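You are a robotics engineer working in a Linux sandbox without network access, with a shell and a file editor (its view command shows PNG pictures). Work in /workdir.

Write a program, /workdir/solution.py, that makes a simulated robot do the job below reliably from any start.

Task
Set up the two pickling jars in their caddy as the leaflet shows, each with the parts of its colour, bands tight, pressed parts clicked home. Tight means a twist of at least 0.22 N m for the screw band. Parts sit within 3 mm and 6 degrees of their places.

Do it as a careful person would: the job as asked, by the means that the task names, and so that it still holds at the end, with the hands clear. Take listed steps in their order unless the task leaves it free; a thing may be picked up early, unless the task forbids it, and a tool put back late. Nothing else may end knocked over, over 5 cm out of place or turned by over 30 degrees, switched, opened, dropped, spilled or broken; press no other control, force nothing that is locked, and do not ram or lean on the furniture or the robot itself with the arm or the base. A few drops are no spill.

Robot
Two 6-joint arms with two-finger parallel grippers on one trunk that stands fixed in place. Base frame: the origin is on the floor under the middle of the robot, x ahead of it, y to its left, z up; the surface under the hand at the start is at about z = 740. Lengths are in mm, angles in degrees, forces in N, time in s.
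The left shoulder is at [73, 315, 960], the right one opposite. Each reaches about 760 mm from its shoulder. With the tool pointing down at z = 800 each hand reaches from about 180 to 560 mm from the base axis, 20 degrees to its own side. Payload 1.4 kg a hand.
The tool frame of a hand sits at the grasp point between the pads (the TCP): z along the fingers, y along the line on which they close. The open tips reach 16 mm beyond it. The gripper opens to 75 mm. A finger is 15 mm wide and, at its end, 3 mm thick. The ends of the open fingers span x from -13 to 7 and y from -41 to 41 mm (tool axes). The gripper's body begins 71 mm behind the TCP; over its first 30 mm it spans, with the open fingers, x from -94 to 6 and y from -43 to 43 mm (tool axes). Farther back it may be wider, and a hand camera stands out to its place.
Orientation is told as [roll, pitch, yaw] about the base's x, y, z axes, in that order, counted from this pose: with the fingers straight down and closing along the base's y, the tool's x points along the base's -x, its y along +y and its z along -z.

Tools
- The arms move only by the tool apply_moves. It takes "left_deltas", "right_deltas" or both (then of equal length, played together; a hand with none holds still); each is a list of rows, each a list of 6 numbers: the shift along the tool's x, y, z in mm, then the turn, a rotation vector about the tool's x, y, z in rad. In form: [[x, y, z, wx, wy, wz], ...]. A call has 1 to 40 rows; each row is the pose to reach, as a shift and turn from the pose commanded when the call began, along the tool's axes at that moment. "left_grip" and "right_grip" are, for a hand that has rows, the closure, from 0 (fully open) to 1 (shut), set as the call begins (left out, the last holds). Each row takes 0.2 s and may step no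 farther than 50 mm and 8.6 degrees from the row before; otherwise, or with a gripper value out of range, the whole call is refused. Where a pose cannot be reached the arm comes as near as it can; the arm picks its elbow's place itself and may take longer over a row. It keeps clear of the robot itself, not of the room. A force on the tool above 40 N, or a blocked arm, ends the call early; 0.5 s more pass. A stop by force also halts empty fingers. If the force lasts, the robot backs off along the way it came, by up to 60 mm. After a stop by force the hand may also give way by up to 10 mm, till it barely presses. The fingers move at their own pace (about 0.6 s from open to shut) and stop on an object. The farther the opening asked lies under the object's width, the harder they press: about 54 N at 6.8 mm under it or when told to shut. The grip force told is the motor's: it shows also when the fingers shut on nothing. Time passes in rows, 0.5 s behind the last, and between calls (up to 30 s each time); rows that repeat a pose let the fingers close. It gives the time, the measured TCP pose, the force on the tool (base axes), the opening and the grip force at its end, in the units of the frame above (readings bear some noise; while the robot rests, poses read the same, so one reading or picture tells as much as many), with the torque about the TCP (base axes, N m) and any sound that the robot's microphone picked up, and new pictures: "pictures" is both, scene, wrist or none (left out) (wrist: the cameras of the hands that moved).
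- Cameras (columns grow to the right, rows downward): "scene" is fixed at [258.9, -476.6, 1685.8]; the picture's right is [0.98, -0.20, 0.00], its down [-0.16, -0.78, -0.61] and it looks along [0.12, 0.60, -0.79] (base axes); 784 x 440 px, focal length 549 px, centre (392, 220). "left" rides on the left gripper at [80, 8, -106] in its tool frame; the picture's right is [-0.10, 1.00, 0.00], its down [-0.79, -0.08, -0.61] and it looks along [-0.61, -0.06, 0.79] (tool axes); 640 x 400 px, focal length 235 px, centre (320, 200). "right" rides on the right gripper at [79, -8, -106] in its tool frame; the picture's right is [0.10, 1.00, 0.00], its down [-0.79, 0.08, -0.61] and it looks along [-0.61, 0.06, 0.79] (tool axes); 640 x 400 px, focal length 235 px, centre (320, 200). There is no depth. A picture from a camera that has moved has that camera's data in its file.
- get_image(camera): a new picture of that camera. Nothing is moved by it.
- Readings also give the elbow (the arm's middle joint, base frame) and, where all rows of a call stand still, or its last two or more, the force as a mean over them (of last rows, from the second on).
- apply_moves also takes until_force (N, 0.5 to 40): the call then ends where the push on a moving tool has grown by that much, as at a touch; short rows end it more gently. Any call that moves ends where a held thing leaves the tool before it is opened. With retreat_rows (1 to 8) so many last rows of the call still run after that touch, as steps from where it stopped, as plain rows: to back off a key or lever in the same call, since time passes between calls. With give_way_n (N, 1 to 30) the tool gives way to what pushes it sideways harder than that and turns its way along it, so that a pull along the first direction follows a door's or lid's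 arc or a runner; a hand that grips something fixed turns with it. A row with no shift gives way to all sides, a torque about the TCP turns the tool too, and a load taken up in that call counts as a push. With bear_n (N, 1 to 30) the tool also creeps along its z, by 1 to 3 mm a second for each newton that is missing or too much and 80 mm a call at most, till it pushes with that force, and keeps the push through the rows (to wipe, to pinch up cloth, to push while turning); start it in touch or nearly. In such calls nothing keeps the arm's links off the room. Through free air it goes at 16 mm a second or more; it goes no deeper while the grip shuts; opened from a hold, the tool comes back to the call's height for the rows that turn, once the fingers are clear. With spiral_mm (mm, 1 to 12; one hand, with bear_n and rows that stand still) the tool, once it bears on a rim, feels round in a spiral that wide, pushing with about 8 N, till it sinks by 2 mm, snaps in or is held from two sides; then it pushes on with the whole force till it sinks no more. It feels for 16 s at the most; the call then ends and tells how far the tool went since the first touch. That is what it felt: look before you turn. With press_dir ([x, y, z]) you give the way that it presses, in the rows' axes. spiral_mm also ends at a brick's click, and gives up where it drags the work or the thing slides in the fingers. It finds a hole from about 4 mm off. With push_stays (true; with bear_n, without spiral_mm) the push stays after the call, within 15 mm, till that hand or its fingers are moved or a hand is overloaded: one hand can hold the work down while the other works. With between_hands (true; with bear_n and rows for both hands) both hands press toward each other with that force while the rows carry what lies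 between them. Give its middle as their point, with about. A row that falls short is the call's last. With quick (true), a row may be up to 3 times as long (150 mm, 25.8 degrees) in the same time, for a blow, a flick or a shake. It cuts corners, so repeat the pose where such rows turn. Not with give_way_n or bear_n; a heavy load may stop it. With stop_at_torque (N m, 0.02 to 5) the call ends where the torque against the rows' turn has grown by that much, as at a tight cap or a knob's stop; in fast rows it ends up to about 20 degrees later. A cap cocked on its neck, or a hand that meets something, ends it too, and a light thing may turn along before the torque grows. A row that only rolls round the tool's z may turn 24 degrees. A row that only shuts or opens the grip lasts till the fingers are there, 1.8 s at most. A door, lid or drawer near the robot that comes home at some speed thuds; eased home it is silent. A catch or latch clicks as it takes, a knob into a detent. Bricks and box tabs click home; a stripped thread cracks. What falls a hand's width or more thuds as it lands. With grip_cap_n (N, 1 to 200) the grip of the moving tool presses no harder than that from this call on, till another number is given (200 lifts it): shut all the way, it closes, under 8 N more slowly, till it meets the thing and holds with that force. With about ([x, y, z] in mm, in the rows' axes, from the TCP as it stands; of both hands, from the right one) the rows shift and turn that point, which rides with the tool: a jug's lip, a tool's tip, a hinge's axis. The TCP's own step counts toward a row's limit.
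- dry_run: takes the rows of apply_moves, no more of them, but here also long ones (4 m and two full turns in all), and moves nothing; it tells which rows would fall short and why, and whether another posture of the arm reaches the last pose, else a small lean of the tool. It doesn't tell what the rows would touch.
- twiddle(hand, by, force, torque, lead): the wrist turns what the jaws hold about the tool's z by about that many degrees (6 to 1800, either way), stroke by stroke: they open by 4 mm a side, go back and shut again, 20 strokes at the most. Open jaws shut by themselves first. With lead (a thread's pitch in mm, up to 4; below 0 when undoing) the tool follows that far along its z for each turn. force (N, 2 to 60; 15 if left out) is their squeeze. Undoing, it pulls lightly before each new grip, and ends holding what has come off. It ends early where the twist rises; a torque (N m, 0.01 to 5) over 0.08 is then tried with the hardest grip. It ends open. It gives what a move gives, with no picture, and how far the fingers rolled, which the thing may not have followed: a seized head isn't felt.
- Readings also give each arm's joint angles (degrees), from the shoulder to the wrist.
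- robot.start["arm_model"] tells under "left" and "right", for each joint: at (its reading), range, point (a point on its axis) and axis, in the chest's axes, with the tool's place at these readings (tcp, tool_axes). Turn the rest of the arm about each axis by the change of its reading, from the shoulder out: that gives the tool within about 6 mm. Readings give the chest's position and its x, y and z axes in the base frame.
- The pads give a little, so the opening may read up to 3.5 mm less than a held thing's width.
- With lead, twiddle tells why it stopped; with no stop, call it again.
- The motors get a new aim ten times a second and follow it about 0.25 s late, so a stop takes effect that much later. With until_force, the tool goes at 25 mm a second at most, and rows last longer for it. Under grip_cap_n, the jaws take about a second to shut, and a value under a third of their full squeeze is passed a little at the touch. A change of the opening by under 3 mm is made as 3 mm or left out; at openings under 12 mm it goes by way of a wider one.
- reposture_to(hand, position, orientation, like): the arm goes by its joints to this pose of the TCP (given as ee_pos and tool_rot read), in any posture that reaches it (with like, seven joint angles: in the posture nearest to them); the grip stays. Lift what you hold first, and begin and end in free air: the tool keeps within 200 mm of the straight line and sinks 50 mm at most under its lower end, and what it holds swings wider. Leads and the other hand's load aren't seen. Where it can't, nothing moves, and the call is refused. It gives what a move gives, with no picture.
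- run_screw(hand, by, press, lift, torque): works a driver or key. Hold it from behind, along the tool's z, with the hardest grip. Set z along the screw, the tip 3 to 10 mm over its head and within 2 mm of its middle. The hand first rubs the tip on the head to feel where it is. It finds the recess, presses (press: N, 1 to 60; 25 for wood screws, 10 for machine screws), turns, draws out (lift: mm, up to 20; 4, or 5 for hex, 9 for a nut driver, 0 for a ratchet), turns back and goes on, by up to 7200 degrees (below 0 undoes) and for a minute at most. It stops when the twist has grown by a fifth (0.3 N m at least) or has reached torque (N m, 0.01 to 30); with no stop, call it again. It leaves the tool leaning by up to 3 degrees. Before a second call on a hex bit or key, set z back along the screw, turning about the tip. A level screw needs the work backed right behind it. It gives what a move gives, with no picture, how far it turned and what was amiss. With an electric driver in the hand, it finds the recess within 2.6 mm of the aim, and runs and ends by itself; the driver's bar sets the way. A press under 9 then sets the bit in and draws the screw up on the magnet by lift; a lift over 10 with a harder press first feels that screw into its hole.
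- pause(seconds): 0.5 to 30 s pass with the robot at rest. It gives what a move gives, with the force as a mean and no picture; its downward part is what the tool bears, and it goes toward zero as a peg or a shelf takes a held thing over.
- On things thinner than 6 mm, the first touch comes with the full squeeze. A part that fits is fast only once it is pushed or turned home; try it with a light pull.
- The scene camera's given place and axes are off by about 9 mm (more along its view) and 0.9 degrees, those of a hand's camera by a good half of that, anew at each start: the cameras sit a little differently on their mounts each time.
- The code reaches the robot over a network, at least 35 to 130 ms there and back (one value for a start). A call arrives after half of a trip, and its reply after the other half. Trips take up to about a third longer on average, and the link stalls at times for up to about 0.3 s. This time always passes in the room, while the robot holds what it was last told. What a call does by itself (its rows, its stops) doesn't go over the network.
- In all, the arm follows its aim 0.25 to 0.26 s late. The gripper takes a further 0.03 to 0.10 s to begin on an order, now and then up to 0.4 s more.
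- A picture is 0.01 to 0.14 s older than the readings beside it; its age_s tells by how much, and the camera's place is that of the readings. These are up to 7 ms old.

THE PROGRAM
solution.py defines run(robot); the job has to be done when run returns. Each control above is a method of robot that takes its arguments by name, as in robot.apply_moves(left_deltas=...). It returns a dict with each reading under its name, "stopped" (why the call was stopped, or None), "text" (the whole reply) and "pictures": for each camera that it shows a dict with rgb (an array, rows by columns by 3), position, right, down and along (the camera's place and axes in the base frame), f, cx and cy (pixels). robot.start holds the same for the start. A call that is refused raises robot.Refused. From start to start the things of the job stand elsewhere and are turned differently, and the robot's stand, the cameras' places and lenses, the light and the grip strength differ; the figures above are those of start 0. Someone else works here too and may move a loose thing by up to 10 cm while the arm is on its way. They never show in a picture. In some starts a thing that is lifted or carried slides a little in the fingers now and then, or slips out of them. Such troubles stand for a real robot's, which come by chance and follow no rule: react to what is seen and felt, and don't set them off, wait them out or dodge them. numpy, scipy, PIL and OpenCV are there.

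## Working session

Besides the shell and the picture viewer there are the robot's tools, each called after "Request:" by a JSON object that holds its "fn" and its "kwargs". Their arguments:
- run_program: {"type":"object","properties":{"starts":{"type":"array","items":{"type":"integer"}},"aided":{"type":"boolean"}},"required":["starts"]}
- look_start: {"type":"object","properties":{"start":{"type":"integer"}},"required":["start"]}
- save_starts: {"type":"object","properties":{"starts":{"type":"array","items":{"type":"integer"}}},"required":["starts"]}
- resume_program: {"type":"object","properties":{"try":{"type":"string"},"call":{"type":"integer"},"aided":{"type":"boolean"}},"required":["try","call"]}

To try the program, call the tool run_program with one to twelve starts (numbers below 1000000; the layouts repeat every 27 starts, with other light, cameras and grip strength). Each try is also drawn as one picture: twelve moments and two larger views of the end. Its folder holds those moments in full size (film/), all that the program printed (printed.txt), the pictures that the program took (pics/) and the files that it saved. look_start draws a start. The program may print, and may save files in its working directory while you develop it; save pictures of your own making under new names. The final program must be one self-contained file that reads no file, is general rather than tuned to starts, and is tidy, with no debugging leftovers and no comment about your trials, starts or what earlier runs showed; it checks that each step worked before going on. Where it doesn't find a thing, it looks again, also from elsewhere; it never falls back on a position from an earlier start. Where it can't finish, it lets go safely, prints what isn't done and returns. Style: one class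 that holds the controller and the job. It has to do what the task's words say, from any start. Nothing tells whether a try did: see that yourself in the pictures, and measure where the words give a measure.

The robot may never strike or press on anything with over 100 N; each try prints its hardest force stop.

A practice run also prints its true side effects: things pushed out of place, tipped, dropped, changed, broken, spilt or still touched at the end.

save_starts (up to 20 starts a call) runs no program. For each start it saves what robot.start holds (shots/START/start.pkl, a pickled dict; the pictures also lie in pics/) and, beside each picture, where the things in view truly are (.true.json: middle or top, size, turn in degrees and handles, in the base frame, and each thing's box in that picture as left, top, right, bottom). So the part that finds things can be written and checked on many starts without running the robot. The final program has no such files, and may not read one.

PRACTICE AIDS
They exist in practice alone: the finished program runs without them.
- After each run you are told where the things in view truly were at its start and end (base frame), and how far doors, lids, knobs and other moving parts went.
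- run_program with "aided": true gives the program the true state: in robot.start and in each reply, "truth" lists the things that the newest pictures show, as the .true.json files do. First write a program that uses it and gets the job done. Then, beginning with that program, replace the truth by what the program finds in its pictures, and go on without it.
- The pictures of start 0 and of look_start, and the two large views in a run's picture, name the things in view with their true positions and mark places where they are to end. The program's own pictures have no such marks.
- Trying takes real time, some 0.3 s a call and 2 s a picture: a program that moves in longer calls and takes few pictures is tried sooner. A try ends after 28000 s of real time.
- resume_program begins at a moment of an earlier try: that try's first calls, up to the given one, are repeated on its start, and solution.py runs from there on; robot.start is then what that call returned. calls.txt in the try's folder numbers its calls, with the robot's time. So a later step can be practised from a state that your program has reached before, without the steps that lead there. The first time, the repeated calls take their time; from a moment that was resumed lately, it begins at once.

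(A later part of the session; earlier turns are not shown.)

```bash
cd /workdir; cat src/h_work.py src/i_job.py
```

```text
    # ------------------------------------------------------------ taking

    def hold(self, arm, thing):
        """Makes a thing ride with the tool in the model, with its axis midway between the pads."""
        local, rates = self.relative(arm, thing)
        rows = rates @ self.covariance
        self.covariance[thing.slot], self.covariance[:, thing.slot] = rows, rows.T
        to_thing = adjoint(inverse(local) @ frame(PAD))
        self.covariance[thing.slot, thing.slot] = rows @ rates.T + to_thing @ doubt((0.4, 2, 0.4), (2, 1, 1)) @ to_thing.T
        thing.parent, thing.local, arm.held = arm, local, thing
        thing.loose = to_thing @ doubt((3, 0, 3), (0, 5, 0)) @ to_thing.T
        sideways = local[1, :3]
        points = np.array([[0, 0, PARTS[thing.kind].floor + z] for z in (-10, 25)])
        rates = np.c_[[sideways] * 2, np.cross(points, sideways)] / 0.25
        self.correct(arm, thing, Record(A=local, H=rates.T @ rates, b=-rates.T @ apply(local, points)[:, 1] / 0.25))

    def sight(self, arm, thing):
        """Takes a picture that has to show a thing where it is expected."""
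        self.look(arm)
        if not thing.seen:
            self.covariance[thing.slot, thing.slot] += 4 * thing.loose
            self.look(arm)
        if not thing.seen:
            self.mark(thing, thing.known and thing.parent is not None)
            raise Mishap("it isn't seen where it was")

    def close_on(self, arm, thing, grasp):
        """Brings the pads to their place on a part, and shuts them."""
        part = PARTS[thing.kind]
        self.settle(arm, self.pose(thing) @ grasp, 1.0, 0.9)
        self.grip(arm, 0, part.squeeze)
        if not -8 < arm.opening - part.width < 3:
            raise Mishap("the fingers missed it")
        self.hold(arm, thing)

    def pick(self, arm, thing, grasp):
        """Comes down on a part from above and grips it."""
        planned, opening = self.pose(thing) @ grasp, min(PARTS[thing.kind].width + 16, OPEN)
        self.send(arm, [arm.command] * 2, opening)
        self.travel(arm, raised(planned, 35))
        self.sight(arm, thing)
        tool = self.pose(thing) @ grasp
        q = self.joints_to(arm, raised(tool, np.array([0, 15, 30])))
        gap = self.clearance(arm, q, hand_balls(opening), [thing], [None] + ancestors(thing.parent)).min()
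        if gap < 1 or length(pose_to_step(inverse(planned) @ tool) / [15, 15, 15, 0.3, 0.3, 0.3]) > 1:
            raise Mishap("things stand otherwise than planned")
        self.settle(arm, raised(tool, 30), 3, 10)
        self.glide(arm, raised(tool, 4))
        self.sight(arm, thing)
        self.close_on(arm, thing, grasp)

    def lift(self, arm, rise):
        arm.load = -PARTS[arm.held.kind].weight * UP
        self.glide(arm, raised(self.pose(arm), rise))
        self.sight(arm, arm.held)

    # ------------------------------------------------------------ placing

    def seat_of(self, thing):
        """The thing that a part belongs on, and its pose there."""
        part = PARTS[thing.kind]
        support = next(t for t in self.things if t.kind == part.on and (t is self.caddy or t.jar == thing.jar))
        return support, frame((POCKETS[thing.jar] if thing.kind == "jar" else 0, 0, part.height))

    def offset(self, thing):
        """A part's pose, counted from its seat."""
        support, seat = self.seat_of(thing)
        return inverse(self.pose(support) @ seat) @ self.pose(thing)

    def seated(self, thing):
        """Whether a part is in its seat, though perhaps not yet pressed or screwed home."""
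        T, part = self.offset(thing), PARTS[thing.kind]
        highest = 2.8 + part.rest * (thing.kind == "band" and not thing.fast or thing.parent in self.arms)
        return (length(apply(T, thing.form.middle[None])[0, :2]) < 2.8 and -4 < T[2, 3] < highest
                and T[2, 2] > np.cos(0.1) and not (thing.form.turns and T[0, 0] < np.cos(0.1)))

    def aim(self, arm, seat, planned):
        """The tool's pose that brings the held thing to a seat; a round thing is turned as planned."""
        local = arm.held.local
        if not arm.held.form.turns:
            R = (inverse(seat) @ planned @ local)[:3, :3]
            seat = seat @ standing(np.arctan2(R[1, 0] - R[0, 1], R[0, 0] + R[1, 1]))
        return seat @ inverse(local)

    def pushing(self, arm, force, twist=0.0):
        """The command that presses the held thing down where it is."""
        middle = apply(self.pose(arm.held), arm.held.form.middle[None])[0]
        return arm.q + arm.bias + self.yielding(arm, -force * UP, middle, twist)

    def relax(self, arm):
        """Takes the command back to where the arm is, so that it presses on nothing."""
        self.send(arm, np.linspace(arm.command, arm.q + arm.bias, 4)[1:])

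    def bear(self, arm, force):
        """Lets the held thing sink under a light push."""
        goal = self.pushing(arm, force)
        self.send(arm, [*np.linspace(arm.command, goal, 4)[1:], goal, goal])
        self.relax(arm)

    def let_go(self, arm, spare):
        thing, arm.load = arm.held, np.zeros(3)
        arm.held = None
        self.grip(arm, min(PARTS[thing.kind].width + spare, OPEN))

    def set_down(self, arm, spot, planned):
        """Sets the held part on a free spot of the table."""
        thing = arm.held
        self.travel(arm, raised(self.aim(arm, spot, planned), 25))
        self.sight(arm, thing)
        self.settle(arm, raised(self.aim(arm, spot, planned), 6), 3, 3)
        self.settle(arm, raised(self.aim(arm, spot, planned), -0.5), 3, 1.5, 2)
        self.bear(arm, 1)
        pose = frame((self.pose(thing) - spot)[:3, 3] * [1, 1, 0]) @ spot
        self.let_go(arm, 16)
        self.put_on_table(thing, pose, 2, 5)
        self.glide(arm, raised(self.pose(arm), 35))
        self.sight(arm, thing)

    def insert(self, arm, planned):
        """Lines the held part up over the mouth of its seat and lowers it in."""
        thing, part = arm.held, PARTS[arm.held.kind]
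        support, seat = self.seat_of(thing)

        def over(height):
            return self.aim(arm, self.pose(support) @ seat @ frame(height * UP), planned)

        def line_up(height):
            for _ in range(4):
                self.settle(arm, over(height), 0.7, 1.5)
                self.sight(arm, thing)
                if length(self.offset(thing)[:2, 3]) < 0.9:
                    break

        def sink(height):
            self.glide(arm, over(height), 5)
            for force in (3, 6):
                if self.offset(thing)[2, 3] > height + 3:
                    self.bear(arm, force)
            return self.offset(thing)[2, 3] < height + 3

        self.travel(arm, over(part.depth + 18))
        self.sight(arm, thing)
        if not support.known or length(self.offset(thing)[:2, 3]) > 15:
            raise Mishap("its seat isn't where it was")
        for _ in range(4):
            self.settle(arm, over(part.depth + 9), 2, 4)
            line_up(part.depth + 3.5)
            steps = np.linspace(max(part.depth - 8, part.rest), part.rest, 1 + int(part.depth - part.rest) // 10)
            if all(sink(height) for height in steps):
                if part.push:
                    self.bear(arm, part.push)
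                else:
                    line_up(part.rest)
                return
        raise Mishap("it doesn't go in")

    def leave(self, arm):
        """Lets go of a part in its seat, and looks how it sits."""
        thing, part = arm.held, PARTS[arm.held.kind]
        (support, seat), T = self.seat_of(thing), self.offset(thing)
        height = T[2, 3] if thing.kind == "band" and not thing.fast else 0
        self.let_go(arm, 10)
        self.attach(thing, support, seat @ frame([*np.clip(T[:2, 3], -1, 1), height], spin(2, heading(T[:3, 0]))),
                    doubt((1, 1, 1.5), (1.5, 1.5, 2 * bool(thing.form.turns))), doubt((3, 3, 5), (5, 5, 0)))
        self.glide(arm, raised(self.pose(arm), max(thing.form.height - part.floor, 0) + 10))
        self.sight(arm, thing)

    def pin(self, thing):
        """Takes into the model that a part which is home has only a little play."""
        support, seat = self.seat_of(thing)
        play = 2.0 if thing.kind in ("weight", "bell") else 0.5
        H = np.linalg.inv(doubt((play, play, 0.3), (0.4, 0.4, 1.5 if thing.form.turns else 1e3)))
        home = seat if thing.form.turns else seat @ standing(heading(self.offset(thing)[:3, 0]))
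        self.correct(support, thing, Record(A=home, H=H, b=np.zeros(6)))
        thing.loose, thing.done = np.zeros((6, 6)), True
        for jar in ancestors(support):
            self.covariance[jar.slot, jar.slot] += doubt((0.4, 0.4, 0), (0, 0, 0.8)) * (jar.kind == "jar")

    # ------------------------------------------------------------ fastening

    def press(self, arm):
        """Presses on the held part, harder each time, until it clicks."""
        self.grip(arm, 0, 45)
        for force in (12, 17, 22, 26, 30):
            ramp_up = np.linspace(arm.q + arm.bias, self.pushing(arm, force), 6)
            if "snap" in self.send(arm, [*ramp_up[1:], *ramp_up[[-1, -1]], *ramp_up[-2::-2], ramp_up[0]]).get("heard", ""):
                arm.held.fast = True
                break
        self.relax(arm)

    def swing(self, arm, band, sense):
        """The postures of a turn about a band's axis, as far as the way is clear."""
        support, seat = self.seat_of(band)
        axis = self.pose(support) @ seat
        tools = axis @ standing(sense * np.radians(np.arange(2.5, 101, 2.5))) @ inverse(axis) @ self.pose(arm)
        q = self.joints_to(arm, tools)
        gap = self.clearance(arm, q, hand_balls(OPEN), [band], ancestors(support))
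        spare = np.min([joint_margin(arm.geometry, q) - 0.08, (gap - 6) / 200, 0.8 - abs(q[:, 4]), 1.8 - abs(q[:, 5])], axis=0)
        return q[np.logical_and.accumulate((spare > 0) | (np.diff(spare, append=-9) > 0.001) & (gap > 2))]

    def tight(self, arm):
        """Twists the held band with a bounded torque, and tells whether it stands up to that."""
        for turn in range(10):
            goal = self.pushing(arm, 3, -TIGHT - 0.2)
            self.send(arm, [(arm.command + goal) / 2, goal, goal, goal])
            twist = arm.moment[2]
            if twist > TIGHT or turn > 2 and twist < 0.15:
                break
        self.relax(arm)
        return twist > TIGHT

    def tighten(self, arm):
        """Screws the held band down, stroke by stroke."""
        band = arm.held
        support, seat = self.seat_of(band)
        for _ in range(20):
            q = self.swing(arm, band, -1)
            if len(q) > 2:
                lead = self.pushing(arm, 3) - arm.q + FRICTION * np.clip(np.diff(q, axis=0, prepend=[arm.q]) / 0.004, -1, 1)
                self.send(arm, np.linspace(arm.command, arm.q + lead[0], 3)[1:])
                if self.send(arm, q + lead, stop_at_torque=0.15)["stopped"] or arm.moment[2] > 0.15:
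                    band.fast = self.tight(arm)
                    if band.fast:
                        return
                    continue
                self.relax(arm)
            grasp, height = inverse(band.local), self.offset(band)[2, 3]
            self.let_go(arm, OPEN)
            self.attach(band, support, seat @ frame(height * UP), doubt((0.4, 0.4, 1.5), (1, 1, 0)), doubt((2, 2, 3), 2))
            q = self.swing(arm, band, 1)
            if len(q) < 6:
                raise Mishap("there is no room to turn it")
            self.follow(arm, q[::-4][::-1], 20)
            self.sight(arm, band)
            tool = inverse(self.pose(band)) @ self.pose(arm)
            pitch = np.arctan2(grasp[2, 0], -grasp[2, 2])
            self.close_on(arm, band, hand_pose(pad_height(band, pitch) * UP, heading(tool[:3, 1]) - np.pi / 2, pitch))
        raise Mishap("it doesn't get tight")

    # ------------------------------------------------------------ the steps

    def peek(self, arm, x, y, z, yaw, pitch):
        """A picture from a pose that is given for the left arm and mirrored for the right one."""
        self.travel(arm, hand_pose((x, y * arm.outward, z), np.radians(yaw) * arm.outward, np.radians(pitch)))
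        return self.new_view(arm, self.robot.get_image(camera=arm.side)["pictures"][arm.side])

    def survey(self):
        """Looks over the table with both hands and builds the model."""
        for arm in self.arms:
            self.park(arm)
        views = []
        for shift in (0, 45):
            views += [self.peek(arm, x, y + shift, z + shift / 2, *rest) for arm in self.arms for x, y, z, *rest in INNER_VIEWS]
            self.map_table(views)
            self.return_to_present()
            for arm in self.arms[::-1]:
                end = (arm.outward * MAP[self.on_table(MAP) > 0][:, 1]).max() if len(self.table_edges) else 0
                views += [self.peek(arm, x, np.clip(end - 130, 300, y) - shift, *rest) for x, y, *rest in OUTER_VIEWS]
            self.make_sense(views)
            self.return_to_present()
            if self.caddy.known:
                break
        return views

    def search(self, thing, everywhere):
        """Looks for a missing thing where it was last, and then, if asked, all over the table."""
        cells = MAP[20:51:30, 10::22].reshape(-1, 3)
        cells = sorted(cells[self.on_table(cells) > 0], key=lambda cell: -cell[1] * self.active.outward)
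        last = [thing.local[:3, 3]] * 3 if thing.local[2, 3] else []
        eyes = []
        for point in last + cells * (everywhere or not last):
            if not thing.known:
                self.inspect(point, eyes)
        thing.sought = True

    def find_label(self, jar):
        """Looks at a jar's doubtful faces until it is clear which one bears the label."""
        def appeal(eye):
            way = apply(inverse(self.pose(jar)), eye[None])[0] - LABEL[2] * UP
            facing = spin(2, np.arange(4) * np.pi / 2) @ [0, -1, 0] @ way / length(way)
            return 3 * (ramp(facing, 0.25, 0.55) * ramp(jar.faces, -1.5, 0)).sum()

        eyes = []
        while not self.face_label(jar) and len(eyes) < 3 and jar.known:
            self.inspect(self.pose(jar)[:3, 3] + LABEL[2] * UP, eyes, appeal)

    def advance(self, thing):
        """Takes a part one leg further on its way, and fastens it once it is in its seat."""
        part, arm = PARTS[thing.kind], thing.parent
        if arm not in self.arms:
            for lost in self.missing():
                if lost in ancestors(thing) + [self.caddy] or not lost.sought:
                    self.search(lost, lost in ancestors(thing) + [self.caddy])
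            if thing.kind == "jar":
                self.find_label(thing)
            if not thing.known or not self.caddy.known:
                raise Mishap("it can't be found")
            seated = self.seated(thing)
            if seated and (thing.fast or thing.kind not in CLICKING + ("band",)):
                return self.pin(thing)
            leg, rise = self.plan(thing), part.depth - part.rest + 15 if thing.parent else 35
            arm = leg.arm
            self.pick(arm, thing, leg.grasp)
            if not seated:
                self.lift(arm, rise)
        if not self.seated(thing):
            thing.fast = False
            if thing.kind == "jar":
                self.face_label(thing)
            leg = self.plan(thing)
            if leg.spot is not None:
                return self.set_down(arm, leg.spot, leg.tool)
            self.insert(arm, leg.tool)
        if thing.kind == "band":
            self.tighten(arm)
        elif thing.kind in CLICKING and self.offset(thing)[2, 3] < 3.5 and self.pose(arm)[2, 2] < -0.68:
            self.press(arm)
        self.leave(arm)

    def recover(self):
        """After a mishap: finds out what the hand holds, leaves it if it stands firm, and lifts the hand."""
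        arm = self.active
        self.relax(arm)
        thing = arm.held
        if thing and arm.opening < PARTS[thing.kind].width - 9:
            below = self.pose(thing)[:3, 3] * [1, 1, 0] + TABLE * UP
            self.let_go(arm, OPEN)
            self.put_on_table(thing, frame(below), 5, 5)
            thing.known = thing.fast = False
        elif thing and self.seated(thing):
            return self.leave(arm)
        elif not thing:
            self.grip(arm, min(arm.opening + 16, OPEN))
        rises = np.arange(0, 41, 10.0)
        reach = joint_margin(arm.geometry, self.joints_to(arm, raised(self.pose(arm), rises))) > 0.03
        self.glide(arm, raised(self.pose(arm), rises[reach].max(initial=0)))

    def persist(self, label, action, finished, attempts):
        """Repeats an action until it is finished, and recovers from each mishap on the way."""
        troubled = False
        for _ in range(attempts):
            try:
                if troubled:
                    troubled = False
                    self.recover()
                if finished():
                    break
                action()
            except (Mishap, self.robot.Refused) as mishap:
                print(f"{label}: {mishap}")
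                troubled = True

    def put_away(self, arm):
        leg = self.plan(arm.held, away=True)
        self.set_down(arm, leg.spot, leg.tool)

    def install(self, thing):
        """Works on a part until it is home; one that won't get there is put down."""
        self.persist(title(thing), lambda: self.advance(thing), lambda: thing.done, 14)
        arm = self.active
        self.persist(title(thing), lambda: self.put_away(arm), lambda: not arm.held, 4)

    def steps(self):
        """The parts in the leaflet's order, those of the farther jar first."""
        pockets = {colour: apply(self.pose(self.caddy), np.array([[x, 0, 0]]))[0] for colour, x in POCKETS.items()}
        for kind in STACK:
            pair = [thing for thing in self.things if thing.kind == kind]
            if kind in PLAIN:
                pair.sort(key=lambda thing: thing.local[1, 3])
                for thing, colour in zip(pair, sorted(COLOURS, key=lambda colour: pockets[colour][1])):
                    thing.jar = colour
            yield from sorted(pair, key=lambda thing: -pockets[thing.jar][0])
        yield self.tamper

    def work(self):
        self.persist("survey", self.survey, lambda: self.caddy.known, 3)
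        stuck = set()
        for thing in self.steps() if self.caddy.known else ():
            if thing.jar not in stuck and not self.active.held:
                self.install(thing)
                stuck |= set() if thing.done else {thing.jar}
        self.persist("withdrawing", lambda: self.park(self.active), lambda: not self.active.out, 4)
        left = [title(thing) for thing in self.things if thing.kind in PARTS and not thing.done]
        print("Not done: " + ", ".join(left) if left else "Both jars are set up.")


def run(robot):
    Pickler(robot).work()
```

```bash
cd /workdir; sed -n 58,112p src/b_shapes.py; cat dev/lab.py dev/crop.py dev/sum.sh dev/ed.py dev/show.py build.sh solution.py; ls dev runs | head -120
```

```text
    "weight": shape([solid([(18.8, 0), (20, 2), (20, 8.7), (6.8, 8.7), (6.8, 25.6), (4.8, 27.5)])], turns=0),
    "lid": shape([solid([(19.5, 0), (21, 4.8), (25, 4.8), (25, 7.3), (11.9, 7.3), (11.9, 18)]),
                  solid([(7, -1), (7, 16), (8.2, 18)], hole=True)], turns=0),
    "band": shape([solid([(29, 0), (29, 12.7), (28, 15)]),
                   solid([(25.5, -1), (25.5, 13), (20.3, 13), (20.3, 15)], hole=True)],
                  tinted=[solid([(29, 13), (28, 15)]), solid([(20.3, 14)], hole=True)], turns=0),
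    "grommet": shape([solid([(5.4, 0), (7, 2), (7, 8), (11, 8), (11, 17)]),
                      solid([(3.7, -1), (3.7, 16), (4.7, 17)], hole=True)], turns=0),
    "airlock": shape([solid([(2.4, 0), (3.4, 1), (3.4, 13), (7.3, 13), (16.5, 18.3), (16.5, 21.9),
                             (4.1, 21.9), (4.1, 50.3), (2.5, 52)])],
                     glass=[solid([(3.4, 0), (3.4, 18.3)]), solid([(16.5, 18.3), (16.5, 60)])], turns=0),
    "bell": shape([solid([(11, 0), (11, 28.8), (6, 30)])], turns=0),
    "cap": shape([solid([(19.5, 0), (19.5, 12.4), (10, 14)])], turns=0),
    "tamper": shape([solid([(10, 0), (10, 32), (6.9, 46), (6.9, 70), (11, 81), (11, 98), (7, 104)])], turns=0),
    "holder": shape([solid([(24, 0), (24, 11), (19.7, 30)]), solid([(11, 11), (11, 30)], hole=True)], turns=0),
    "block": shape([solid([(0, 0), (0, 21.5)], (24, 24)), solid([(3.9, 5), (3.9, 21.5)], hole=True)], turns=4),
    "fingers": Record(solids=[], glass=[], clear_above=-99, lines=[FINGER, FINGER * [1, -1, 1]], tinted=finger_patches(75),
                      middle=np.zeros(3), bound=60),
}
HOLDER_FLOOR = 11.0
SHAPES["stand"] = shape(SHAPES["holder"].hull + [solid(np.c_[s.r, s.z + HOLDER_FLOOR]) for s in SHAPES["tamper"].hull],
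                        turns=0)


def corners(form):
    return np.vstack([ring(s, i, 8) for s in form.hull for i in range(len(s.r))])


def radial(s, P):
    d = np.abs(P[..., :2] - s.at) - s.core
    x, y = d[..., 0], d[..., 1]
    return np.hypot(np.maximum(x, 0), np.maximum(y, 0)) + np.minimum(np.maximum(x, y), 0)


def inside(solids, P, skin=0.15):
    result, z = np.zeros(P.shape[:-1], bool), P[..., 2]
    for s in solids:
        beyond = radial(s, P) - np.interp(z, s.rising, s.r)
        if s.hole:
            result &= (beyond > skin) | (z < s.z[0] - skin)
        else:
            result |= (beyond < -skin) & (z > s.z[0] + skin) & (z < s.z[-1] - skin)
    return result


def distance(form, P):
    """About how far points in a shape's frame lie from its hull; below zero inside."""
    result = np.inf
    for s in form.hull:
        out = radial(s, P)
        for r, low, high in zip(np.maximum(s.r[:-1], s.r[1:]), s.z[:-1], s.z[1:]):
            if high > low:
                x, y = out - r, np.maximum(low - P[..., 2], P[..., 2] - high)
                result = np.minimum(result, np.hypot(np.maximum(x, 0), np.maximum(y, 0)) + np.minimum(np.maximum(x, y), 0))
    return result
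"""Development wrapper: logs, keeps pictures with overlays, pickles the state for resume_program."""
import os
os.environ['OMP_NUM_THREADS']=os.environ['OPENBLAS_NUM_THREADS']='1'
import sys, pickle, time, traceback, zlib
sys.path.insert(0,'/workdir/dev')
from show import *
class Counter:
    def __init__(s,robot,n=0): s.r=robot; s.n=n; s.start=robot.start; s.Refused=robot.Refused; s.last=None; s.t=0
    def __getattr__(s,name):
        f=getattr(s.r,name)
        def g(**kw):
            s.n+=1; rep=f(**kw); s.last=rep; s.t=rep.get("t",s.t)
            extra=[l for l in rep['text'].split('\n') if not l.startswith(('t:','left_','right_','chest','left joints','right joints','stops so far'))]
            if extra and name!='get_image': log(f'   [{s.n}]',' | '.join(extra)[:300])
            return rep
        return g
def log(*a):
    with open('log.txt','a') as f: print(*a,file=f)
def name(t): return f"{(t.jar or '')[:1]}.{t.kind}"
def off(c,t):
    T=c.offset(t); return f"{T[:3,3].round(1)} tilt {np.degrees(np.arccos(min(T[2,2],1))):.1f}"
def traced(fn):
    def g(s,*a,**k):
        n=s.robot.n; r=getattr(Pickler,fn)(s,*a,**k); arm=s.active
        if fn!='settle' or s.verbose>1: log(f'  {fn} [{n}-{s.robot.n}]',*[x for x in a if isinstance(x,(int,float))],'off '+off(s,arm.held) if arm.held and length(s.offset(arm.held)[:3,3])<70 else '','F',arm.force.round(1),'Mz',arm.moment[2],'w',arm.opening,*([r] if isinstance(r,(bool,np.bool_)) else []))
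        return r
    return g
class Lab(Pickler):
    verbose=1
    def state(s):
        r=s.robot; s.robot=None; s.calls=r.n; F=[t.form for t in s.things]
        for t in s.things: t.form=None
        b=pickle.dumps(s); s.robot=r
        for t,f in zip(s.things,F): t.form=f
        return b
    def save(s,tag): open(f'state_{s.robot.n}.pkl','wb').write(s.state()); log(f'== {tag} at call {s.robot.n} t {s.robot.t} real {time.time()%1e5:.0f}')
    @staticmethod
    def thaw(b):
        s=pickle.loads(b)
        for t in s.things: t.form=SHAPES[t.kind]
        for a in s.arms: a.fingers.form=SHAPES['fingers']
        return s
    @staticmethod
    def load(run,n,robot):
        s=Lab.thaw(open(glob.glob(f'/workdir/runs/{run}/state_{n}.pkl')[0],'rb').read()); s.robot=Counter(robot,s.calls); return s
    def new_view(s,arm,picture):
        if s.robot is not None and hasattr(s.robot,'n'):
            pic=dict(picture); pic['rgb']=cv2.imencode('.png',pic['rgb'])[1]
            pickle.dump((zlib.compress(s.state(),1),arm.side,pic),open(f'look_{s.robot.n}.pkl','wb'))
        return super().new_view(arm,picture)
    def look(s,arm):
        was=[t.known for t in s.things]; v=super().look(arm); n=s.robot.n
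        tcp=s.pose(arm)[:3,3]; near=[t for t in s.things if t.seen is False or t.seen and length(apply(s.pose(t),t.form.middle[None])[0]-tcp)<90]
        log(f'   look {n}:',*[f"{name(t)}{'' if t.seen else '!'}({t.fitted.count},{t.fitted.coloured:.2f},{t.fitted.support:.2f})" for t in near if t.fitted], *(['off',off(s,arm.held)] if arm.held and length(s.offset(arm.held)[:3,3])<70 else []),
            *[f"{'FOUND' if t.known else 'LOST'} {name(t)} {s.pose(t)[:3,3].round()}" for t,w in zip(s.things,was) if t.known!=w])
        return v
    def glide(s,arm,goal,*a,**k):
        rep=super().glide(arm,goal,*a,**k); T=s.pose(arm)
        if s.verbose>1: log(f'    glide {s.robot.n} miss',T[:3,3]-goal[:3,3],np.degrees(length(pose_to_step(inverse(T)@goal)[3:])).round(1),'F',arm.force)
        return rep
    def plan(s,thing,away=False):
        t=time.process_time(); leg=super().plan(thing,away); T=s.pose(thing)@leg.grasp
        f=lambda T:f"{T[:3,3].round()} yaw {np.degrees(heading(T[:3,1]))-90:.0f} lean {np.degrees(np.arctan2(T[2,0],-T[2,2])):.0f}"
        log(f' plan {name(thing)} {leg.arm.side} cost {leg.cost:.1f} {f(T) if not leg.arm.held else "held"} -> {"RELAY" if leg.spot is not None else "seat"} {f(leg.tool)} ({time.process_time()-t:.1f}s)'); return leg
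    def survey(s):
        if s.caddy.known: return
        super().survey(); log('survey missing',[name(t) for t in s.missing()],'table',s.table_edges[:,2],*[f'{name(t)}{s.pose(t)[:2,3].round()}' for t in s.things],[t.faces.round(1) for t in s.things[:2]])
    def advance(s,thing):
        s.save(name(thing))
        try: return super().advance(thing)
        except Mishap as e: log(f'MISHAP [{s.robot.n}] {name(thing)}: {e}',[f.name for f in traceback.extract_tb(e.__traceback__)][2:]); raise
    def pin(s,thing): log(f' DONE {name(thing)} {off(s,thing)}',thing.faces.round(1) if thing.kind=='jar' else ''); super().pin(thing)
    def inspect(s,point,*a): log('  inspect',point.round()); super().inspect(point,*a)
    def get(s,kind,jar=None): return next(t for t in s.things if t.kind==kind and t.jar==jar)
    def work(s):
        super().work(); s.save('end'); log('cpu',time.process_time())
    for fn in ('bear','press','tight','tighten','leave','close_on','insert','set_down','recover','settle'): locals()[fn]=traced(fn)
def replay(run,n):
    b,side,pic=pickle.load(open(glob.glob(f'/workdir/runs/{run}/look_{n}.pkl')[0],'rb')); c=Lab.thaw(zlib.decompress(b)); pic['rgb']=cv2.imdecode(pic['rgb'],1)
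    arm=c.arms[SIDES.index(side)]; v=c.new_view(arm,pic); return c,arm,v
# crop.py RUN x,y,w,h[,k] N...   overlays of looks, replayed with the present code
from lab import *
box=list(map(int,sys.argv[2].split(','))); k=box[4] if len(box)>4 else 3; ims=[]
for n in sys.argv[3:]:
    run,n=n.split(':') if ':' in n else (sys.argv[1],n)
    c,arm,v=replay(run,n); c.observe_all(v); c.follow_changes(v)
    im=overlay(c,v,k)[box[1]:box[1]+box[3],box[0]:box[0]+box[2]].copy(); cv2.putText(im,n,(5,20),0,.7,(255,255,255),2); ims.append(im)
sheet(ims,min(len(ims),max(1,1930//box[2])))
#!/bin/sh
# sum.sh RUN : mishaps and oddities of each start
for d in /workdir/runs/$1_start*; do echo "#### $(basename $d) $(tail -2 $d/log.txt | tr '\n' ' ') | $(tail -1 $d/printed.txt)"; grep -E 'MISHAP|LOST|FOUND|out of reach|stopped|survey missing \[.[^]]|heard.*(thud|crack)' $d/log.txt | sed -E 's/^ +look ([0-9]+):.*((LOST|FOUND).*)/  look \1 \2/; s/ table \[.*//; s/; the commanded pose is now the measured one//' | cut -c1-${2:-170} | head -${3:-25}; done
def sub(f,a,b,n=1):
    s=open(f'/workdir/src/{f}.py').read(); assert s.count(a)>=1,(f,a); assert n==0 or s.count(a)==n,(f,a,s.count(a)); open(f'/workdir/src/{f}.py','w').write(s.replace(a,b))
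def between(f,a,b,new):
    s=open(f'/workdir/src/{f}.py').read(); i=s.index(a); j=s.index(b,i+1) if b else len(s); open(f'/workdir/src/{f}.py','w').write(s[:i]+new+s[j:])
import numpy as np, cv2, json, glob
import job; from job import *
np.set_printoptions(precision=2,suppress=True,linewidth=200)
def overlay(c,view,k=2,gamma=.75):
    cam=c.recall(view); im=cv2.resize((255*(view.rgb/255.)**gamma).astype(np.uint8),None,fx=k,fy=k,interpolation=cv2.INTER_CUBIC)
    def dots(uv,col):
        for p in uv: cv2.circle(im,tuple(np.rint((p+.5)*k-.5).astype(int).tolist()),1 if k>2 else 0,col,-1)
    for t in c.things+([view.arm.fingers] if view.opening>74 else []):
        if getattr(t,'known',True):
            A=inverse(cam)@c.pose(t); eye=inverse(A)[:3,3]
            X,_=edges(view,t.form,A); ok=c.visible(view,t,X,A)
            dots(project(view,apply(A,X[ok])),{True:(0,255,255),False:(255,0,0),None:(255,255,0)}[getattr(t,'seen',True)])
    if c.leaflet is not None:
        X=np.vstack([np.linspace(a,b,50) for a,b in zip(LEAFLET,np.roll(LEAFLET,1,0))]); P=apply(inverse(cam)@c.leaflet,X); dots(project(view,P[in_sight(view,P)]),(0,0,255))
    X=MAP[abs(c.on_table(MAP))<5] if len(c.table_edges) else MAP[0,:0]; P=apply(inverse(cam),X); dots(project(view,P[in_sight(view,P)]),(255,0,255))
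    return np.ascontiguousarray(im[::-1,::-1])
def sheet(ims,cols,path='/workdir/v/a.png'):
    ims=list(ims)
    while len(ims)%cols: ims.append(ims[0]*0)
    cv2.imwrite(path,np.vstack([np.hstack(ims[i:i+cols]) for i in range(0,len(ims),cols)])[...,::-1])
NAMES={'jar caddy':('caddy',None),'cabbage jar':('jar','purple'),'carrot jar':('jar','orange'),'pickle weight':('weight',None),'float bell':('bell',None),'wooden tamper':('tamper',None),'screw band':('band',None),'airlock rest':('block',None)}
for col in COLOURS:
    for n,k in (('jar lid','lid'),('grommet','grommet'),('airlock','airlock'),('dust cap','cap')): NAMES[f'{col} {n}']=(k,col)
def truth(start):
    out={}
    for f in glob.glob(f'/workdir/shots/{start%27}/pics/*.true.json'):
        for t in json.load(open(f))['things']: out[(t['name'],tuple(t['centre']))]=t
    return list(out.values())
def compare(c,things):
    A=[];B=[];N=[];Y=[]
    for t in things:
        if t['name'] not in NAMES: print('??',t['name']); continue
        cand=[x for x in c.things if x.known and (x.kind,None if x.kind in PLAIN else x.jar)==NAMES[t['name']]]
        if not cand: print('MISSING',t['name'],t['centre']); continue
        mids=[apply(c.pose(x),x.form.middle[None])[0] for x in cand]; i=np.argmin([length(m-t['centre']) for m in mids])
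        if length(mids[i]-t['centre'])>45: print('WRONG',t['name'],t['centre'],mids[i]); continue
        A.append(mids[i]);B.append(t['centre']);N.append(t['name']); T=c.pose(cand[i])
        if cand[i].kind in('jar','caddy','airlock'): Y.append((t['name'],np.degrees(heading(-T[:3,2] if cand[i].kind=='airlock' else T[:3,0]))-t['yaw'],cand[i].faces.round(1).tolist() if cand[i].kind=='jar' else ''))
    A=np.array(A)[:,:2]@[1,1j];B=np.array(B)[:,:2]@[1,1j]; a=np.angle(np.sum((B-B.mean())*np.conj(A-A.mean()))); E=abs((A-A.mean())*np.exp(1j*a)-(B-B.mean()))
    print(f'  shift {abs(A.mean()-B.mean()):.1f} rot {np.degrees(a):.2f} rms {np.sqrt((E**2).mean()):.2f} max {E.max():.1f} {N[E.argmax()]};',*[f'{n.split()[0][:3]}.{n.split()[-1][:3]} {(y+np.degrees(a)+180)%360-180:.0f}{f}' for n,y,f in Y])
#!/bin/sh
cat /workdir/src/[a-z]_*.py > /workdir/dev/job.py
import sys; sys.path.insert(0,'/workdir/dev')
from lab import *
def run(robot):
    Lab(Counter(robot)).work()
dev:
__pycache__
arm1.py
arm2.py
arm3.py
arm4.py
ba.pkl
ba.py
cal1.py
close.py
crop.py
ed.py
ex.py
fing.py
geo.json
id1.py
id2.py
id3.py
id4.py
job.py
k2.py
keep.py
keep2.py
kin.py
lab.py
labels.pkl
o0.txt
o27.txt
poses_005_start0.pkl
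poses_005_start27.pkl
show.py
sum.sh
sv.py
t1.py
t2.py
t_dbg.py
t_dbg2.py
t_jar.py
t_jar2.py
t_jar3.py
t_label.py
t_label2.py
t_survey.py
t_w.py
vis.py

runs:
003_start0
004_start0
005_start0
005_start27
006_start0
007_start0
007_start54
008_start0
009_start0
009_start1
010_start0
010_start28
010_start29
010_start30
010_start31
010_start32
011_start4
012_start4
013_start4
014_start4
015_start4
016_start4
017_start4
018_start4
019_start4
020_start1
020_start4
021_start1
021_start4
022_start1
022_start2
023_start1
024_start1
024_start13
024_start19
024_start2
024_start25
024_start3
024_start6
024_start7
```

View /workdir/start0/pics/000_scene.png

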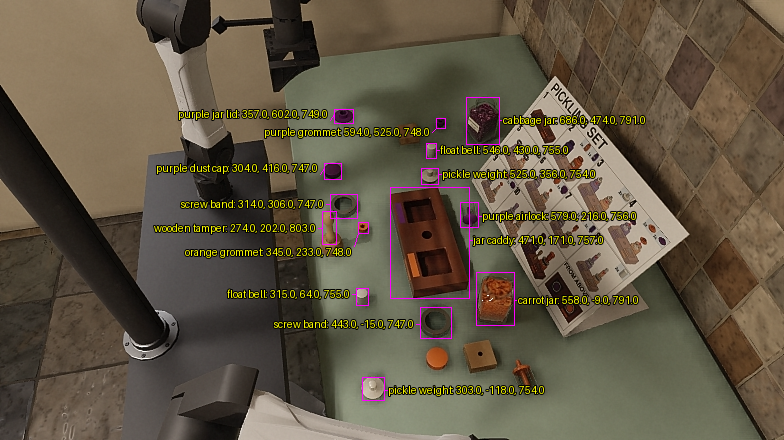

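```bash
cd /workdir; grep -n "MISHAP\|^==" runs/024_start7/log.txt | head -60; 
```

```text
2:== p.jar at call 28 t 61.2 real 70971
13:== p.jar at call 51 t 124.0 real 71034
29:== p.jar at call 93 t 179.6 real 71087
31:== o.jar at call 93 t 179.6 real 71087
47:== o.jar at call 134 t 236.6 real 71160
49:== p.weight at call 134 t 236.6 real 71160
56:MISHAP [152] p.weight: it isn't seen where it was ['lift', 'sight']
58:== p.weight at call 154 t 264.0 real 71184
61:MISHAP [156] p.weight: its seat isn't where it was ['g', 'insert']
63:== p.weight at call 158 t 275.8 real 71196
67:MISHAP [161] p.weight: it isn't seen where it was ['g', 'insert', 'sight']
69:== p.weight at call 163 t 281.6 real 71203
73:MISHAP [166] p.weight: it isn't seen where it was ['g', 'insert', 'sight']
75:== p.weight at call 168 t 287.1 real 71210
79:MISHAP [171] p.weight: it isn't seen where it was ['g', 'insert', 'sight']
81:== p.weight at call 173 t 292.6 real 71219
85:MISHAP [176] p.weight: it isn't seen where it was ['g', 'insert', 'sight']
87:== p.weight at call 178 t 298.2 real 71226
91:MISHAP [181] p.weight: it isn't seen where it was ['g', 'insert', 'sight']
93:== p.weight at call 183 t 303.5 real 71233
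97:MISHAP [186] p.weight: it isn't seen where it was ['g', 'insert', 'sight']
99:== p.weight at call 188 t 309.1 real 71241
103:MISHAP [191] p.weight: it isn't seen where it was ['g', 'insert', 'sight']
105:== p.weight at call 193 t 314.5 real 71250
109:MISHAP [196] p.weight: it isn't seen where it was ['g', 'insert', 'sight']
111:== p.weight at call 198 t 319.8 real 71258
115:MISHAP [201] p.weight: it isn't seen where it was ['g', 'insert', 'sight']
117:== p.weight at call 203 t 325.0 real 71265
121:MISHAP [206] p.weight: it isn't seen where it was ['g', 'insert', 'sight']
123:== p.weight at call 208 t 330.4 real 71273
127:MISHAP [211] p.weight: it isn't seen where it was ['g', 'insert', 'sight']
129:== p.weight at call 213 t 335.9 real 71281
133:MISHAP [216] p.weight: it isn't seen where it was ['g', 'insert', 'sight']
139:== o.weight at call 230 t 355.2 real 71304
172:MISHAP [358] o.weight: it doesn't go in ['g', 'insert']
174:== o.weight at call 360 t 480.8 real 71482
201:MISHAP [469] o.weight: it doesn't go in ['g', 'insert']
203:== o.weight at call 471 t 576.7 real 71616
230:MISHAP [578] o.weight: it doesn't go in ['g', 'insert']
232:== o.weight at call 580 t 672.7 real 71751
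237:MISHAP [590] o.weight: it isn't seen where it was ['g', 'insert', 'line_up', 'sight']
239:== o.weight at call 592 t 683.3 real 71764
243:MISHAP [595] o.weight: it isn't seen where it was ['g', 'insert', 'sight']
245:== o.weight at call 597 t 688.5 real 71771
249:MISHAP [600] o.weight: it isn't seen where it was ['g', 'insert', 'sight']
251:== o.weight at call 602 t 694.0 real 71778
255:MISHAP [605] o.weight: it isn't seen where it was ['g', 'insert', 'sight']
257:== o.weight at call 607 t 699.5 real 71785
261:MISHAP [610] o.weight: it isn't seen where it was ['g', 'insert', 'sight']
263:== o.weight at call 612 t 705.0 real 71791
267:MISHAP [615] o.weight: it isn't seen where it was ['g', 'insert', 'sight']
269:== o.weight at call 617 t 710.6 real 71798
273:MISHAP [620] o.weight: it isn't seen where it was ['g', 'insert', 'sight']
275:== o.weight at call 622 t 716.2 real 71805
279:MISHAP [625] o.weight: it isn't seen where it was ['g', 'insert', 'sight']
281:== o.weight at call 627 t 721.8 real 71811
285:MISHAP [630] o.weight: it isn't seen where it was ['g', 'insert', 'sight']
287:== o.weight at call 632 t 727.3 real 71818
291:MISHAP [635] o.weight: it isn't seen where it was ['g', 'insert', 'sight']
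293:== o.weight at call 637 t 732.9 real 71825
```

```bash
cd /workdir; grep -n "MISHAP\|^==" runs/024_start19/log.txt | cut -c1-130 | head -70; 
```

```text
2:== p.jar at call 28 t 62.8 real 70939
16:== p.jar at call 60 t 122.0 real 70994
18:== o.jar at call 60 t 122.0 real 70994
32:== o.jar at call 90 t 171.4 real 71048
34:== p.weight at call 90 t 171.4 real 71048
47:== p.weight at call 118 t 205.9 real 71084
49:== o.weight at call 118 t 205.9 real 71084
63:== o.weight at call 147 t 240.2 real 71125
65:== p.lid at call 147 t 240.2 real 71125
78:== p.lid at call 171 t 272.6 real 71164
80:== o.lid at call 171 t 272.6 real 71164
96:== o.lid at call 206 t 317.1 real 71217
98:== p.band at call 206 t 317.1 real 71217
122:== p.band at call 291 t 472.3 real 71469
124:== o.band at call 291 t 472.3 real 71469
144:MISHAP [354] o.band: it doesn't go in ['g', 'insert']
146:== o.band at call 356 t 556.2 real 71627
162:MISHAP [399] o.band: it doesn't go in ['g', 'insert']
164:== o.band at call 401 t 605.7 real 71751
179:MISHAP [441] o.band: it doesn't go in ['g', 'insert']
181:== o.band at call 443 t 653.1 real 71861
196:MISHAP [484] o.band: it doesn't go in ['g', 'insert']
198:== o.band at call 486 t 701.8 real 71960
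216:MISHAP [536] o.band: it doesn't go in ['g', 'insert']
218:== o.band at call 538 t 756.8 real 72072
236:MISHAP [587] o.band: it doesn't go in ['g', 'insert']
238:== o.band at call 589 t 810.1 real 72180
254:MISHAP [634] o.band: it doesn't go in ['g', 'insert']
256:== o.band at call 636 t 861.8 real 72291
271:MISHAP [678] o.band: it doesn't go in ['g', 'insert']
273:== o.band at call 680 t 910.8 real 72393
290:MISHAP [726] o.band: it doesn't go in ['g', 'insert']
292:== o.band at call 728 t 962.2 real 72489
311:== o.band at call 797 t 1091.2 real 72697
313:== p.grommet at call 797 t 1091.2 real 72697
317:MISHAP [802] p.grommet: things stand otherwise than planned ['pick']
319:== p.grommet at call 806 t 1111.3 real 72708
337:== p.grommet at call 854 t 1166.0 real 72779
339:== o.grommet at call 854 t 1166.0 real 72779
360:MISHAP [908] o.grommet: it doesn't go in ['g', 'insert']
362:== o.grommet at call 910 t 1245.5 real 72881
376:== o.grommet at call 945 t 1292.5 real 72973
380:MISHAP [957] o.grommet: the fingers missed it ['pick', 'g', 'close_on']
382:== o.grommet at call 961 t 1323.2 real 72993
396:== o.grommet at call 996 t 1369.1 real 73057
410:== o.grommet at call 1030 t 1412.3 real 73142
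413:MISHAP [1033] o.grommet: things stand otherwise than planned ['pick']
415:== o.grommet at call 1037 t 1422.7 real 73148
419:MISHAP [1048] o.grommet: the fingers missed it ['pick', 'g', 'close_on']
421:== o.grommet at call 1052 t 1452.1 real 73173
435:== o.grommet at call 1084 t 1506.3 real 73250
450:== o.grommet at call 1124 t 1568.7 real 73331
465:== o.grommet at call 1159 t 1630.7 real 73415
485:MISHAP [1209] o.grommet: it doesn't go in ['g', 'insert']
487:== o.grommet at call 1211 t 1693.3 real 73506
495:== o.grommet at call 1225 t 1706.8 real 73526
514:== o.grommet at call 1273 t 1768.4 real 73615
517:MISHAP [1276] o.grommet: things stand otherwise than planned ['pick']
518:== p.airlock at call 1276 t 1774.4 real 73619
539:MISHAP [1334] p.airlock: it doesn't go in ['g', 'insert']
541:== p.airlock at call 1336 t 1855.2 real 73724
558:MISHAP [1385] p.airlock: it doesn't go in ['g', 'insert']
560:== p.airlock at call 1387 t 1909.8 real 73817
575:MISHAP [1435] p.airlock: it doesn't go in ['g', 'insert']
577:== p.airlock at call 1437 t 1964.8 real 73908
594:MISHAP [1489] p.airlock: it doesn't go in ['g', 'insert']
596:== p.airlock at call 1491 t 2021.9 real 74001
613:MISHAP [1543] p.airlock: it doesn't go in ['g', 'insert']
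615:== p.airlock at call 1545 t 2079.3 real 74094
633:MISHAP [1598] p.airlock: it doesn't go in ['g', 'insert']
```

```bash
cd /workdir; sed -n '49,66p;139,172p' runs/024_start7/log.txt | cut -c1-200; python dev/crop.py 024_start7 600,250,640,600,3 $(ls runs/024_start7/look_1[45]*.pkl | sed 's/.*look_//;s/.pkl//' | sort -n | tail -n +2 | head -6 | tr '\n' ' ')
```

```text
== p.weight at call 134 t 236.6 real 71160
 plan p.weight right cost 1.9 [579. -64. 772.] yaw 60 lean -25 -> seat [ 435. -244.  856.] yaw 4 lean -25 (0.1s)
   look 138: p.weight(138,0.99,0.67)
   look 143: p.weight(152,0.95,0.64)
  close_on [143-149]  F [-0.4 -0.1  2. ] Mz 0.02 w 12.9
   look 151: p.weight!(155,0.58,0.11)
   look 152: p.weight!(155,0.54,0.33)
MISHAP [152] p.weight: it isn't seen where it was ['lift', 'sight']
  recover [152-154]  F [-1.3 -0.9 -0.5] Mz 0.0 w 12.9
== p.weight at call 154 t 264.0 real 71184
 plan p.weight right cost 0.3 held -> seat [ 438. -243.  858.] yaw 4 lean -26 (0.0s)
   look 156: p.weight(155,0.54,0.36) off [-2.  15.1 51.5] tilt 4.4
MISHAP [156] p.weight: its seat isn't where it was ['g', 'insert']
  recover [156-158]  F [ 0.2  0.1 -1.3] Mz 0.0 w 12.9
== p.weight at call 158 t 275.8 real 71196
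 plan p.weight right cost 0.8 held -> seat [ 445. -240.  850.] yaw 4 lean -29 (0.0s)
   look 160: p.weight!(165,0.66,0.28) off [-1.5  3.7 47.2] tilt 0.4
   look 161: p.weight!(174,0.75,0.27) off [-1.5  3.8 47. ] tilt 0.4
== o.weight at call 230 t 355.2 real 71304
 plan o.weight right cost 0.0 [381.   5. 772.] yaw 45 lean -20 -> seat [ 428. -107.  856.] yaw 33 lean -21 (0.1s)
   look 233: o.weight(133,0.96,0.69)
   look 235: o.jar!(181,0.17,0.52) o.weight(156,0.91,0.67)
  close_on [235-241]  F [ 0.  -0.6  4.2] Mz 0.0 w 12.9
   look 243: o.weight!(152,0.57,0.13)
   look 244: o.weight(152,0.55,0.37)
 plan o.weight right cost 0.2 held -> seat [ 435. -103.  851.] yaw 18 lean -24 (0.0s)
   look 246: o.weight(159,0.66,0.37) off [-0.5 -0.6 47.9] tilt 0.7
   look 253: o.jar(188,0.78,0.74) o.weight(159,0.45,0.41) off [-0.4 -1.7 35.8] tilt 0.7
   look 258: o.jar(188,0.78,0.76) o.weight(159,0.47,0.42) off [-0.5 -1.8 36. ] tilt 0.9
   look 263: o.jar(189,0.79,0.73) o.weight(159,0.47,0.42) off [-0.4 -2.  36.2] tilt 0.8
   look 268: o.jar(187,0.79,0.72) o.weight(159,0.47,0.41) off [-0.3 -2.  36.2] tilt 0.7
  bear [269-271] 3 off [ 0.3 -3.5 37. ] tilt 1.4 F [ 0.5 -0.9 -0.6] Mz 0.01 w 12.9
  bear [271-273] 6 off [ 0.3 -4.1 37.1] tilt 1.5 F [-1.7 -1.2 -0.1] Mz 0.01 w 12.9
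   look 281: o.jar(188,0.77,0.66) o.weight(159,0.50,0.42) off [ 0.1 -3.1 36.2] tilt 0.9
   look 286: o.jar(189,0.79,0.67) o.weight(158,0.49,0.40) off [ 0.1 -3.2 36.1] tilt 0.9
   look 291: o.jar(189,0.78,0.70) o.weight(158,0.48,0.42) off [ 0.1 -2.6 36.1] tilt 0.9
   look 296: o.jar(188,0.79,0.73) o.weight(158,0.48,0.43) off [ 0.2 -2.6 36.2] tilt 0.9
  bear [297-299] 3 off [ 1.2 -7.5 38.1] tilt 2.2 F [ 0.5 -0.7  0.3] Mz 0.0 w 12.9
  bear [299-301] 6 off [ 1.5 -7.1 37.3] tilt 2.1 F [ 0.  -0.8 -0.5] Mz -0.04 w 12.9
   look 310: o.jar(193,0.82,0.68) o.weight(158,0.54,0.41) off [ 2.4 -4.6 36.5] tilt 1.2
   look 315: o.jar(190,0.81,0.69) o.weight(158,0.53,0.42) off [ 2.4 -5.1 36.4] tilt 1.5
   look 320: o.jar(190,0.82,0.69) o.weight(158,0.54,0.42) off [ 2.3 -5.  36.5] tilt 1.5
   look 325: o.jar(191,0.82,0.67) o.weight(158,0.55,0.40) off [ 2.2 -5.2 36.6] tilt 1.4
  bear [326-328] 3 off [ 3.4 -9.5 38.3] tilt 2.8 F [ 0.2  0.  -0.8] Mz 0.0 w 12.9
  bear [328-330] 6 off [ 3.2 -9.  37.6] tilt 2.7 F [-0.6 -1.  -0.3] Mz -0.03 w 12.9
   look 338: o.jar(192,0.81,0.75) o.weight(163,0.50,0.40) off [ 1.4 -4.8 36.6] tilt 1.1
   look 343: o.jar(193,0.81,0.73) o.weight(163,0.52,0.41) off [ 1.3 -5.  36.5] tilt 1.3
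   look 348: o.jar(193,0.82,0.73) o.weight(163,0.51,0.41) off [ 1.4 -5.  36.6] tilt 1.3
   look 353: o.jar(191,0.81,0.73) o.weight(163,0.54,0.41) off [ 1.5 -5.2 36.6] tilt 1.4
  bear [354-356] 3 off [ 0.7 -7.  37.7] tilt 1.9 F [-0.5  0.   0. ] Mz -0.03 w 12.9
  bear [356-358] 6 off [ 0.5 -6.6 37.6] tilt 1.8 F [ 0.  -0.6 -1.6] Mz -0.03 w 12.9
MISHAP [358] o.weight: it doesn't go in ['g', 'insert']
```

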